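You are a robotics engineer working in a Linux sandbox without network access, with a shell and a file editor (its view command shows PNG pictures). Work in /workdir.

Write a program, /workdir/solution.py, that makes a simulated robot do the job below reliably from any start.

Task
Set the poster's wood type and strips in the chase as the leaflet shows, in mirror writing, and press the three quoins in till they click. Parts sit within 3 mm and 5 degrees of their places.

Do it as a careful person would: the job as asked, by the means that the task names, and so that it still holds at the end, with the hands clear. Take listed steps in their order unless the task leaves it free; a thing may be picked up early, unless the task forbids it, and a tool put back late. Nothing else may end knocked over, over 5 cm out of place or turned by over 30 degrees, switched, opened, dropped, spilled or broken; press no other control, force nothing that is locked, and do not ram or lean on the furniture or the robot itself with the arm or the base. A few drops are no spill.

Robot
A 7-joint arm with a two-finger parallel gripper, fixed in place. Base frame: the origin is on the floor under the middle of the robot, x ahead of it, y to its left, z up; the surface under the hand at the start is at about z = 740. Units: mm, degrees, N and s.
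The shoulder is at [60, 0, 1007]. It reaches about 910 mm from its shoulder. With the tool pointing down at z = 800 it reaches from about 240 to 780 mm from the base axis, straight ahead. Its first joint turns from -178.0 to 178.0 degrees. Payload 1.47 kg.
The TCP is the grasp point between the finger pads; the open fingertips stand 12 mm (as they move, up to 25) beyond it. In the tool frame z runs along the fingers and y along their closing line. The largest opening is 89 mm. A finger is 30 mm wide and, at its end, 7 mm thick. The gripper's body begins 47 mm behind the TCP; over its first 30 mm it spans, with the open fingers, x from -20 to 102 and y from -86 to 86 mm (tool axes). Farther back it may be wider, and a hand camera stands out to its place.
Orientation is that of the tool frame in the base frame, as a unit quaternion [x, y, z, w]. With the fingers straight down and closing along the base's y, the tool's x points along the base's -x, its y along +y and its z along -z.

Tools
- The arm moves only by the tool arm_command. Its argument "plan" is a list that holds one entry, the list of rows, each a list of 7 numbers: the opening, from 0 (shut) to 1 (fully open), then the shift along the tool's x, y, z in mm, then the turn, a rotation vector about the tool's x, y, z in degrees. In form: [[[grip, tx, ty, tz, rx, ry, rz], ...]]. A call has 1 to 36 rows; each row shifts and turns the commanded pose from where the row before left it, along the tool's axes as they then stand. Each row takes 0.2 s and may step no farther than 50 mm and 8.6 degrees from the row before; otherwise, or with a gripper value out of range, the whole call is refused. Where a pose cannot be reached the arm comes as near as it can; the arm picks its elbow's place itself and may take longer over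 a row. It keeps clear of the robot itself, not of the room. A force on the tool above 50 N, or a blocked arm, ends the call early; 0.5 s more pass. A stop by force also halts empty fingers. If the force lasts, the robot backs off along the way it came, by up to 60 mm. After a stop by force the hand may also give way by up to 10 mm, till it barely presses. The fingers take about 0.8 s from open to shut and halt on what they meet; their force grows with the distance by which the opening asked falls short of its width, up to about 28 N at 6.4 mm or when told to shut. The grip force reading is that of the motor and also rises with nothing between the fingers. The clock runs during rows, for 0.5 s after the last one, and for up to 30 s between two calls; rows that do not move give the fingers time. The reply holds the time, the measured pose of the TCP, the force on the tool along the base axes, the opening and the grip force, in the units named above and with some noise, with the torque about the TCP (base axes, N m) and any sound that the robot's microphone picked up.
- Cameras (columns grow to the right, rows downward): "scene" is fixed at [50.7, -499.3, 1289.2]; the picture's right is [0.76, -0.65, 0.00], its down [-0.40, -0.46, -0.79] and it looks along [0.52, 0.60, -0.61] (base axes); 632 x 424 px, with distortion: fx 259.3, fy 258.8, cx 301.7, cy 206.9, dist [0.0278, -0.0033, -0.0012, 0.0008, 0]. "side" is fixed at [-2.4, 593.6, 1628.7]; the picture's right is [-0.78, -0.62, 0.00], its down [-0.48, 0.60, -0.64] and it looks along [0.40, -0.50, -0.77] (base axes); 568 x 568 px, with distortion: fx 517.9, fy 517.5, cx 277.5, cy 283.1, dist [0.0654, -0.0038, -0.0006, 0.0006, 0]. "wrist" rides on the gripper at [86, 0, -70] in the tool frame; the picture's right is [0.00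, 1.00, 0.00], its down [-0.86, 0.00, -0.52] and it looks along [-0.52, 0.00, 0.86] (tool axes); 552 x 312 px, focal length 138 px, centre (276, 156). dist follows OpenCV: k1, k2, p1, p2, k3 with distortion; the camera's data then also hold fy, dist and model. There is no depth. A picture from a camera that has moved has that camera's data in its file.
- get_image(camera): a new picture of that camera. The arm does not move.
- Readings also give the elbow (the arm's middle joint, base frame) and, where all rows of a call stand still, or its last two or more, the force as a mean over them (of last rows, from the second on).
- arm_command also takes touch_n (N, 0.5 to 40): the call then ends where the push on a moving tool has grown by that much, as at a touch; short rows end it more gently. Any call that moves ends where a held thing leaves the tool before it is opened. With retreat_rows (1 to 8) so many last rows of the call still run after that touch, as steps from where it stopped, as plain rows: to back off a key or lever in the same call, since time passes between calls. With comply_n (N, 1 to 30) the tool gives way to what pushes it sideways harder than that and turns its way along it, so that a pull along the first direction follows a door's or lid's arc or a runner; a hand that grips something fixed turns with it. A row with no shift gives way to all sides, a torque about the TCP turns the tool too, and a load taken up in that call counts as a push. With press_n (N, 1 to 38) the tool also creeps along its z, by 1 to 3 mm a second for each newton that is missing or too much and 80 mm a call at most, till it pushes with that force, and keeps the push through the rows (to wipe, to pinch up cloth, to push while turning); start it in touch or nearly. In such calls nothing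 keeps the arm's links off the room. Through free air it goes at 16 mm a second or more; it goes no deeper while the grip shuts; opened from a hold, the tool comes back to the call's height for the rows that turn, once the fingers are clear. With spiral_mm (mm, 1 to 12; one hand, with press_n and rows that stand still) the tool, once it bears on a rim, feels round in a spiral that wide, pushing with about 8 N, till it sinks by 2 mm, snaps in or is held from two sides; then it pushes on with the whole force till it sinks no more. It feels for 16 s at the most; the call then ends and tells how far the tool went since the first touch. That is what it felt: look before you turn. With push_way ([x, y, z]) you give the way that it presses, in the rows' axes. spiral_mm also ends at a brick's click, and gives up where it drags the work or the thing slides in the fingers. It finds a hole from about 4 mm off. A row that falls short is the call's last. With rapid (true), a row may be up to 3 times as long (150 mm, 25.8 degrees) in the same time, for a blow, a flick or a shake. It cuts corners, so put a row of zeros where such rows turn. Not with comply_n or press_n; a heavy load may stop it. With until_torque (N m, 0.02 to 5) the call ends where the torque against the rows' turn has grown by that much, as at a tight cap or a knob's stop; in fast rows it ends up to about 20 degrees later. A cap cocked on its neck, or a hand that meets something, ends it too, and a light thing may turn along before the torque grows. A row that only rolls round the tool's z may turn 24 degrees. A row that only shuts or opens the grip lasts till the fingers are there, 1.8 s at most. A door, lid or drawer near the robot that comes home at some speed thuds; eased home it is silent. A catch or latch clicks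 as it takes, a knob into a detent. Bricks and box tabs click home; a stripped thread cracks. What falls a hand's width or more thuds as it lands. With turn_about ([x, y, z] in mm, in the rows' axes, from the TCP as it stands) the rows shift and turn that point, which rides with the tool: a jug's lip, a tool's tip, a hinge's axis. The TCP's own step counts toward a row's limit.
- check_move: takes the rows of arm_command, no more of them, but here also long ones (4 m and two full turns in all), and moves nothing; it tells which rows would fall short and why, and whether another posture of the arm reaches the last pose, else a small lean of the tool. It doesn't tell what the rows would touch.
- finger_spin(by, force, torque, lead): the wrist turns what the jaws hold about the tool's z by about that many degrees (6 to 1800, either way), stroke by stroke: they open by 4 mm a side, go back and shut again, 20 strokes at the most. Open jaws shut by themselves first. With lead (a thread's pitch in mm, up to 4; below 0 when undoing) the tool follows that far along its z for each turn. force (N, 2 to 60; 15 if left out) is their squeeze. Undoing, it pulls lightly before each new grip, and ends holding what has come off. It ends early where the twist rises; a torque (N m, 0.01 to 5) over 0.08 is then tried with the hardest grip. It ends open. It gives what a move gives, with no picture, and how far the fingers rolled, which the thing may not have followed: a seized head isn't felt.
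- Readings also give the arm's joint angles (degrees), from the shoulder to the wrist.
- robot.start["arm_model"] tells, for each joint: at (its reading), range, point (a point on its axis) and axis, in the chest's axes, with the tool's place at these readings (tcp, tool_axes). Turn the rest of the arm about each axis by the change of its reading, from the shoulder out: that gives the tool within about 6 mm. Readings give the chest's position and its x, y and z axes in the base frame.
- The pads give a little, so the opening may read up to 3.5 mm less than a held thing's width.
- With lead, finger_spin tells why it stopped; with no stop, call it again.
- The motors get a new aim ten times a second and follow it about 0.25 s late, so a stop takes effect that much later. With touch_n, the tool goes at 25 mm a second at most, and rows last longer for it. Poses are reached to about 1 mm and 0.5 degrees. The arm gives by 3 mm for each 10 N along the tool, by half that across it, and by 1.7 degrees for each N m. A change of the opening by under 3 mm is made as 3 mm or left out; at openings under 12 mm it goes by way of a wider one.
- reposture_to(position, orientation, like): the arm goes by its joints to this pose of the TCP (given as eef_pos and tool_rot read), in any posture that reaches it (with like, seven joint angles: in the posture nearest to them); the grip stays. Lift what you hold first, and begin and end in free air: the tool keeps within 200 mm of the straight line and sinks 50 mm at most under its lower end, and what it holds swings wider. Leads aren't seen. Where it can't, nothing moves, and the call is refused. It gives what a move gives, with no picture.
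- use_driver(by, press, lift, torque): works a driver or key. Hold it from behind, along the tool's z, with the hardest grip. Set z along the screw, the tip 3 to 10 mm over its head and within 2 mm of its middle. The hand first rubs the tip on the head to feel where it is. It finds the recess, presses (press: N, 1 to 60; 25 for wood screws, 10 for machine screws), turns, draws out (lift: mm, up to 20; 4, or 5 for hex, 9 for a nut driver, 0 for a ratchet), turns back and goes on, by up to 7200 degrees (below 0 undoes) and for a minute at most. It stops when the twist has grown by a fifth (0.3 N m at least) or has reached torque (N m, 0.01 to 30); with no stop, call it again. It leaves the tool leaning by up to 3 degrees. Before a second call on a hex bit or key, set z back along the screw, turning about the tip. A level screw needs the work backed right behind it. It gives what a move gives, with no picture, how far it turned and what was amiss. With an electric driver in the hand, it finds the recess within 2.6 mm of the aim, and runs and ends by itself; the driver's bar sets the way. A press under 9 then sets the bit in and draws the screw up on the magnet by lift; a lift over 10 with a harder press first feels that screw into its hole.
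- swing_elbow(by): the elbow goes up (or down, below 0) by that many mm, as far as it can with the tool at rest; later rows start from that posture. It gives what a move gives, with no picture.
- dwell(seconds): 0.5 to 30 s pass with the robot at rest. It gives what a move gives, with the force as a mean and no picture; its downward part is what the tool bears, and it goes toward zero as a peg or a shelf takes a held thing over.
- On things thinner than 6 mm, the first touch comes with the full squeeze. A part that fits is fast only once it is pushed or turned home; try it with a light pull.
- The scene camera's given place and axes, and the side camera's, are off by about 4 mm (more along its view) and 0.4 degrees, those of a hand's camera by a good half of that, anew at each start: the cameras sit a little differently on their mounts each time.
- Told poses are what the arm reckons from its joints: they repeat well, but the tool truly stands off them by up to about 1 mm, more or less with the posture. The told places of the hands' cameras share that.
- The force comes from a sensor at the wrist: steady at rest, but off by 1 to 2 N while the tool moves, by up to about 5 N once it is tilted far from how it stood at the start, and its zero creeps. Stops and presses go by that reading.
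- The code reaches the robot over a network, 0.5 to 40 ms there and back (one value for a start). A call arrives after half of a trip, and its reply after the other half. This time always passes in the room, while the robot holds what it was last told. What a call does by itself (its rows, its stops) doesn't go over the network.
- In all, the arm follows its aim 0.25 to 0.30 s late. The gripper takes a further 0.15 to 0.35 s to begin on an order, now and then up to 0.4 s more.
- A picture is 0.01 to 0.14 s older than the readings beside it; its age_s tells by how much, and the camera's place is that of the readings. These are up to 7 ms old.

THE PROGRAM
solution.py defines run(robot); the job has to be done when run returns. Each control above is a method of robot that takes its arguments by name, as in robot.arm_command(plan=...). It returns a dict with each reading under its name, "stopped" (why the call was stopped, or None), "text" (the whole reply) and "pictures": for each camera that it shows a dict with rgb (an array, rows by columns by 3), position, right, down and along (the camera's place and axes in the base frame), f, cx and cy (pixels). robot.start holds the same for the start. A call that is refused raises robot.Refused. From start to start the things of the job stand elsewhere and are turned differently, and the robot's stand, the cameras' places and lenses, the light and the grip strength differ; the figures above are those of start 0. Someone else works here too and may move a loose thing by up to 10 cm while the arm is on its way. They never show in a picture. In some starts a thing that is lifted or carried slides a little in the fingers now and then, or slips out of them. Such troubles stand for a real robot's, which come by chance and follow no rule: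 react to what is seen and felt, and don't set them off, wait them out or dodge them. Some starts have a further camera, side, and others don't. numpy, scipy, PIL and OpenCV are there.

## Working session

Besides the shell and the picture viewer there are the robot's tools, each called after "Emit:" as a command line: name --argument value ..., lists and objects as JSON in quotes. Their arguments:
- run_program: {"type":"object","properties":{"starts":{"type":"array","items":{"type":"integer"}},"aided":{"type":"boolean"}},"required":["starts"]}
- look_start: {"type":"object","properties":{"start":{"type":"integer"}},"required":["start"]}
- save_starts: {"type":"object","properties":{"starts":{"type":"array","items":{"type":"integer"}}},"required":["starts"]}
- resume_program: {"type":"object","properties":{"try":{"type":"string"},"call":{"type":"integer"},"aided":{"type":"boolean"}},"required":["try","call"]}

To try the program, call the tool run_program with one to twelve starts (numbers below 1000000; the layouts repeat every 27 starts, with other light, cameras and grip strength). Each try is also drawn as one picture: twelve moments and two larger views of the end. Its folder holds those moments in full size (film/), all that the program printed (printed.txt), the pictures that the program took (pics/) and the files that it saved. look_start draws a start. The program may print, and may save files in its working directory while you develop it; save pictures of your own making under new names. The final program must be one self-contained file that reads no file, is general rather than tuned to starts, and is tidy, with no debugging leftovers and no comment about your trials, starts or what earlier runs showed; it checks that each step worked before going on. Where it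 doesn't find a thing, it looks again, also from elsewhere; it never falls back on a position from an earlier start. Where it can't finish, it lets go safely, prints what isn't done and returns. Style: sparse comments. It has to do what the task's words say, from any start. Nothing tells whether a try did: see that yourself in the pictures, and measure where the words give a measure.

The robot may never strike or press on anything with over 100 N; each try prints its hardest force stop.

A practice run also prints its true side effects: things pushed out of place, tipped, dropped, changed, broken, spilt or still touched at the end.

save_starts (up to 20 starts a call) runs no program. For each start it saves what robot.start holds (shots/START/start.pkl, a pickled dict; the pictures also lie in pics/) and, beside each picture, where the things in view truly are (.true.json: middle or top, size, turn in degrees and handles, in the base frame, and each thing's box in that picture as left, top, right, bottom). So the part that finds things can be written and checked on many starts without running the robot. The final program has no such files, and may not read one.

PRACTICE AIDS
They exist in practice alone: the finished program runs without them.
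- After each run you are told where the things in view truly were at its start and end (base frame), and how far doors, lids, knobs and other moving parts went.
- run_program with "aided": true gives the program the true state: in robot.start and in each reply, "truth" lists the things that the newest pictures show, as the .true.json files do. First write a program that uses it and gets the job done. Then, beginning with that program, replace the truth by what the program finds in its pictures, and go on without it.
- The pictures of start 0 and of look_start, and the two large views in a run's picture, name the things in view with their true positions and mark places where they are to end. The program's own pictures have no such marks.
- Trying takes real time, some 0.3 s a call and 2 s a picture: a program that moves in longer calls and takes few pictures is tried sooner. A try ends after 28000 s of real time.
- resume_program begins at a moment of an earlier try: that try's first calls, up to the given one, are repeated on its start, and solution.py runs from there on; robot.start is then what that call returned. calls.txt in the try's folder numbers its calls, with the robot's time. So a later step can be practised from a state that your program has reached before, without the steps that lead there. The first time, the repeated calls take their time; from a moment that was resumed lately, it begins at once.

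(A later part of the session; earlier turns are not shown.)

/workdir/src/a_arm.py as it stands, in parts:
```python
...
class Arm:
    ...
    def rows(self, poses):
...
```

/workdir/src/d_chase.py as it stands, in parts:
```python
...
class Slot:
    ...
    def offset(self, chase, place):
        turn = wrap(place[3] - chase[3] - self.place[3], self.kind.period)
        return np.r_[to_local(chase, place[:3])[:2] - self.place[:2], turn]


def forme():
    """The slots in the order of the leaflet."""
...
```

View /workdir/v/e0.png

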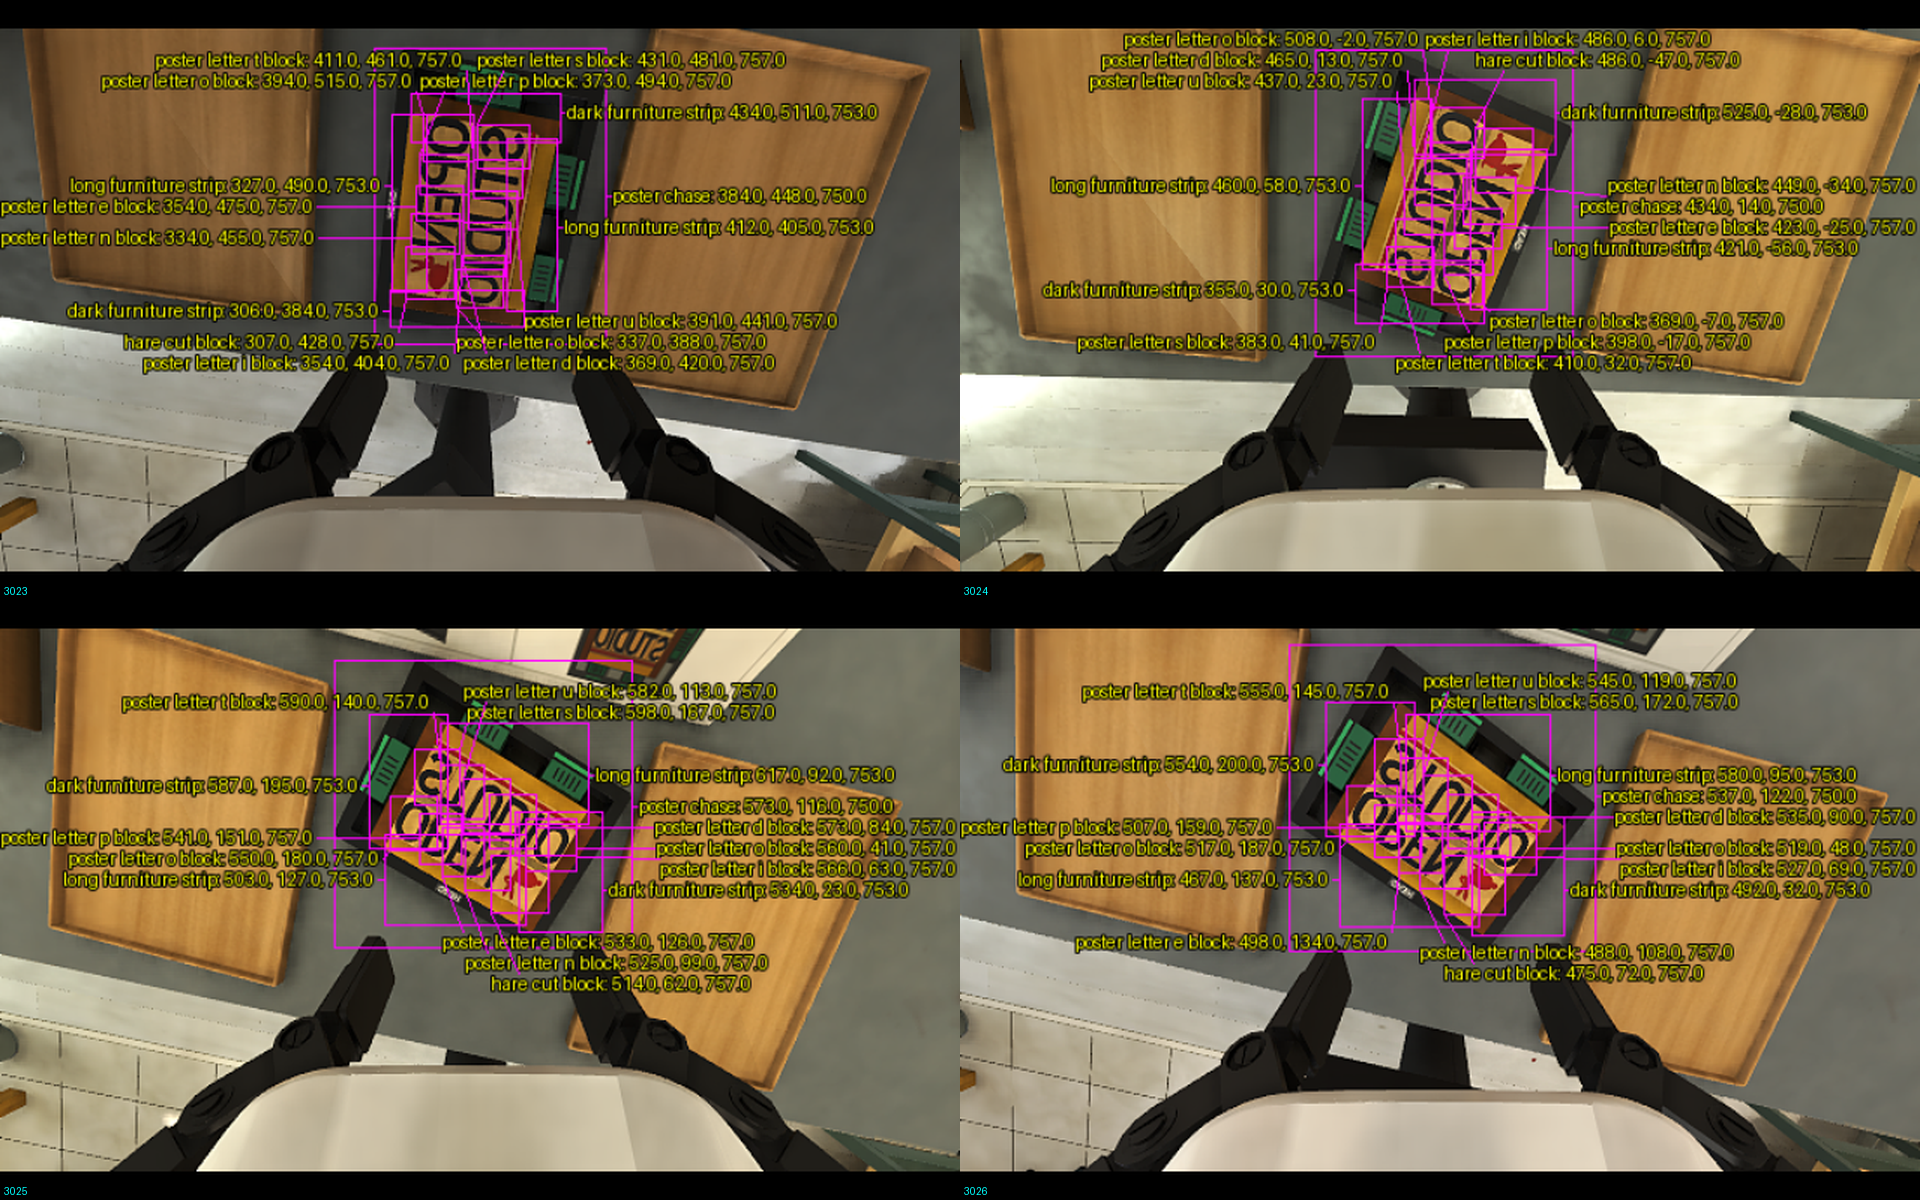

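View /workdir/v/e1.png

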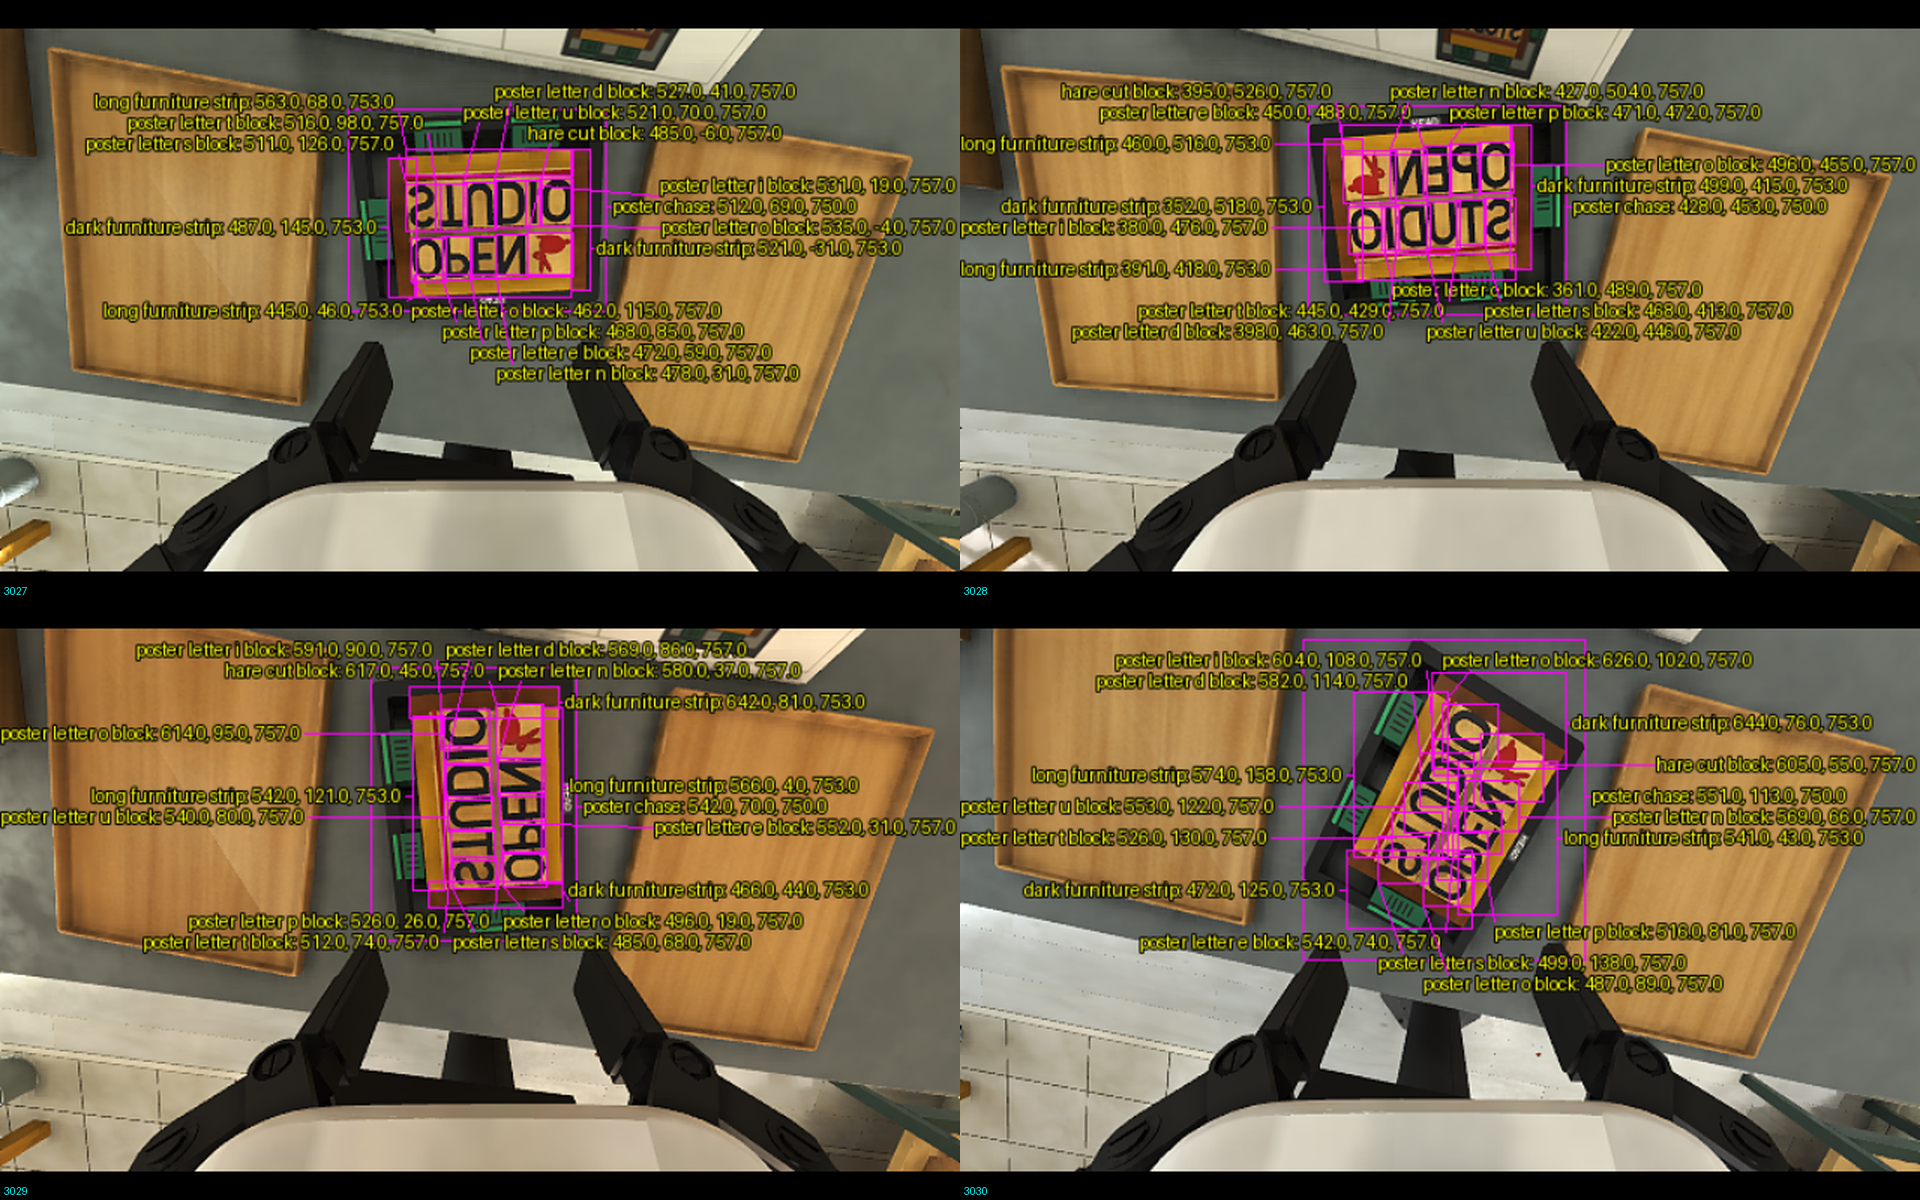

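View /workdir/v/e2.png

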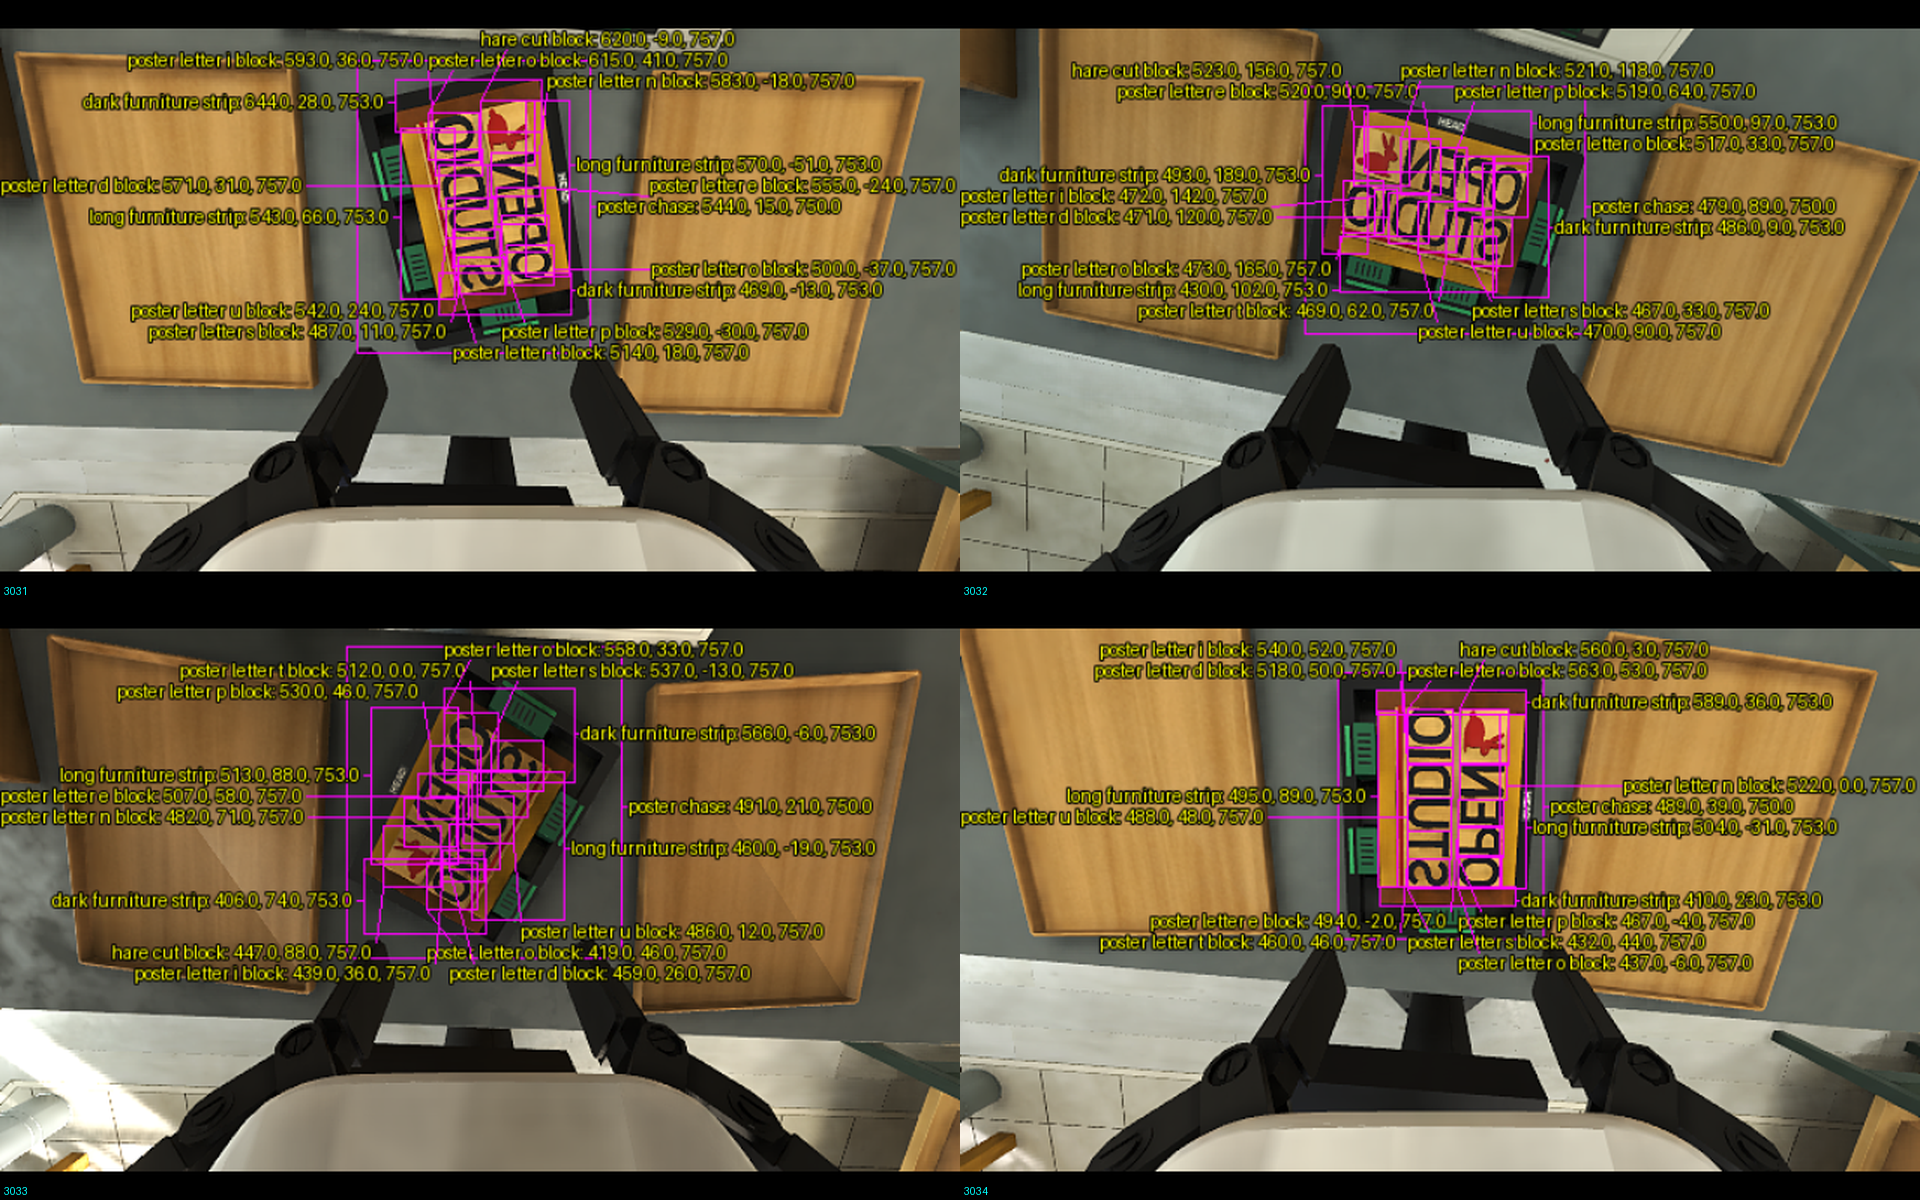

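```bash
cd /workdir && cat > t_l.py <<'EOF'
from lib import *
D={
3023:"384 448 45;T 411 461;S 431 481;O 394 515;P 373 494;d 434 511;l 327 490;E 354 475;N 334 455;l 412 405;d 306 384;hare 307 428;I 354 404;U 391 441;O 337 388;D 369 420",
3024:"434 14 161;O 508 -2;I 486 6;D 465 13;hare 486 -47;U 437 23;d 525 -28;l 460 58;N 449 -34;E 423 -25;l 421 -56;d 355 30;O 369 -7;P 398 -17;S 383 41;T 410 32",
3025:"573 116 73;T 590 140;U 582 113;S 598 167;d 587 195;l 617 92;D 573 84;O 560 41;I 566 63;d 534 23;P 541 151;O 550 180;l 503 127;E 533 126;N 525 99;hare 514 62",
3026:"537 122 70;T 555 145;U 545 119;S 565 172;d 554 200;l 580 95;D 535 90;O 519 48;I 527 69;d 492 32;P 507 159;O 517 187;l 467 137;E 498 134;N 488 108;hare 475 72",
3027:"512 69 101;l 563 68;T 516 98;S 511 126;D 527 41;U 521 70;hare 485 -6;I 531 19;O 535 -4;d 521 -31;d 487 145;l 445 46;O 462 115;P 468 85;E 472 59;N 478 31",
3028:"428 453 -35;hare 395 526;N 427 504;E 450 488;P 471 472;l 460 516;O 496 455;d 499 415;d 352 518;I 380 476;l 391 418;O 361 489;T 445 429;S 468 413;D 398 463;U 422 446",
3029:"542 70 -168;I 591 90;D 569 86;hare 617 45;N 580 37;d 642 81;O 614 95;l 542 121;U 540 80;l 566 4;E 552 31;d 466 44;P 526 26;O 496 19;T 512 74;S 485 68",
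3030:"551 113 164;I 604 108;O 626 102;D 582 114;d 644 76;hare 605 55;l 574 158;U 553 122;T 526 130;N 569 66;l 541 43;d 472 125;E 542 74;P 516 81;S 499 138;O 487 89",
3031:"544 15 -167;hare 620 -9;I 593 36;O 615 41;N 583 -18;d 644 28;l 570 -51;E 555 -24;D 571 31;l 543 66;O 500 -37;d 469 -13;U 542 24;S 487 11;P 529 -30;T 514 18",
3032:"479 89 -92;hare 523 156;N 521 118;E 520 90;P 519 64;l 550 97;O 517 33;d 493 189;I 472 142;D 471 120;d 486 9;O 473 165;l 430 102;T 469 62;S 467 33;U 470 90",
3033:"491 21 -27;O 558 33;T 512 0;S 537 -13;P 530 46;d 566 -6;l 513 88;E 507 58;N 482 71;l 460 -19;d 406 74;U 486 12;hare 447 88;O 419 46;I 439 36;D 459 26",
3034:"489 39 -176;I 540 52;hare 560 3;D 518 50;O 563 53;d 589 36;N 522 0;l 495 89;U 488 48;l 504 -31;d 410 23;E 494 -2;P 467 -4;T 460 46;S 432 44;O 437 -6"}
for n,t in D.items():
    c,*ps=[x.split() for x in t.split(';')]; c=np.array([float(c[0]),float(c[1]),761,float(c[2])]); rows=[]
    for k,x,y in ps:
        k={'l':'long strip','d':'dark strip'}.get(k,k)
        o=min((s.offset(c,np.array([float(x),float(y),745,0])) for s in forme() if s.kind.name==k),key=lambda o:np.hypot(*o[:2]))
        rows.append((np.hypot(*o[:2]),np.hypot(o[0]-1.2,o[1]+.5),k))
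    print(n,len(rows),'worst from tight packing %.1f (%s), from drawn place %.1f (%s)'%(max(rows)[0],max(rows)[2],max(r[1] for r in rows),max(rows,key=lambda r:r[1])[2]))
EOF
python t_l.py
```

```text
3023 15 worst from tight packing 1.7 (dark strip), from drawn place 1.5 (long strip)
3024 15 worst from tight packing 1.8 (S), from drawn place 1.6 (P)
3025 15 worst from tight packing 1.2 (dark strip), from drawn place 1.4 (I)
3026 15 worst from tight packing 1.4 (S), from drawn place 1.8 (I)
3027 15 worst from tight packing 1.3 (long strip), from drawn place 1.7 (O)
3028 15 worst from tight packing 1.5 (dark strip), from drawn place 1.4 (hare)
3029 15 worst from tight packing 1.5 (O), from drawn place 1.3 (long strip)
3030 15 worst from tight packing 1.8 (S), from drawn place 1.2 (N)
3031 15 worst from tight packing 1.4 (long strip), from drawn place 1.6 (N)
3032 15 worst from tight packing 1.5 (S), from drawn place 1.9 (P)
3033 15 worst from tight packing 1.8 (dark strip), from drawn place 2.1 (hare)
3034 15 worst from tight packing 1.6 (long strip), from drawn place 1.4 (N)
```

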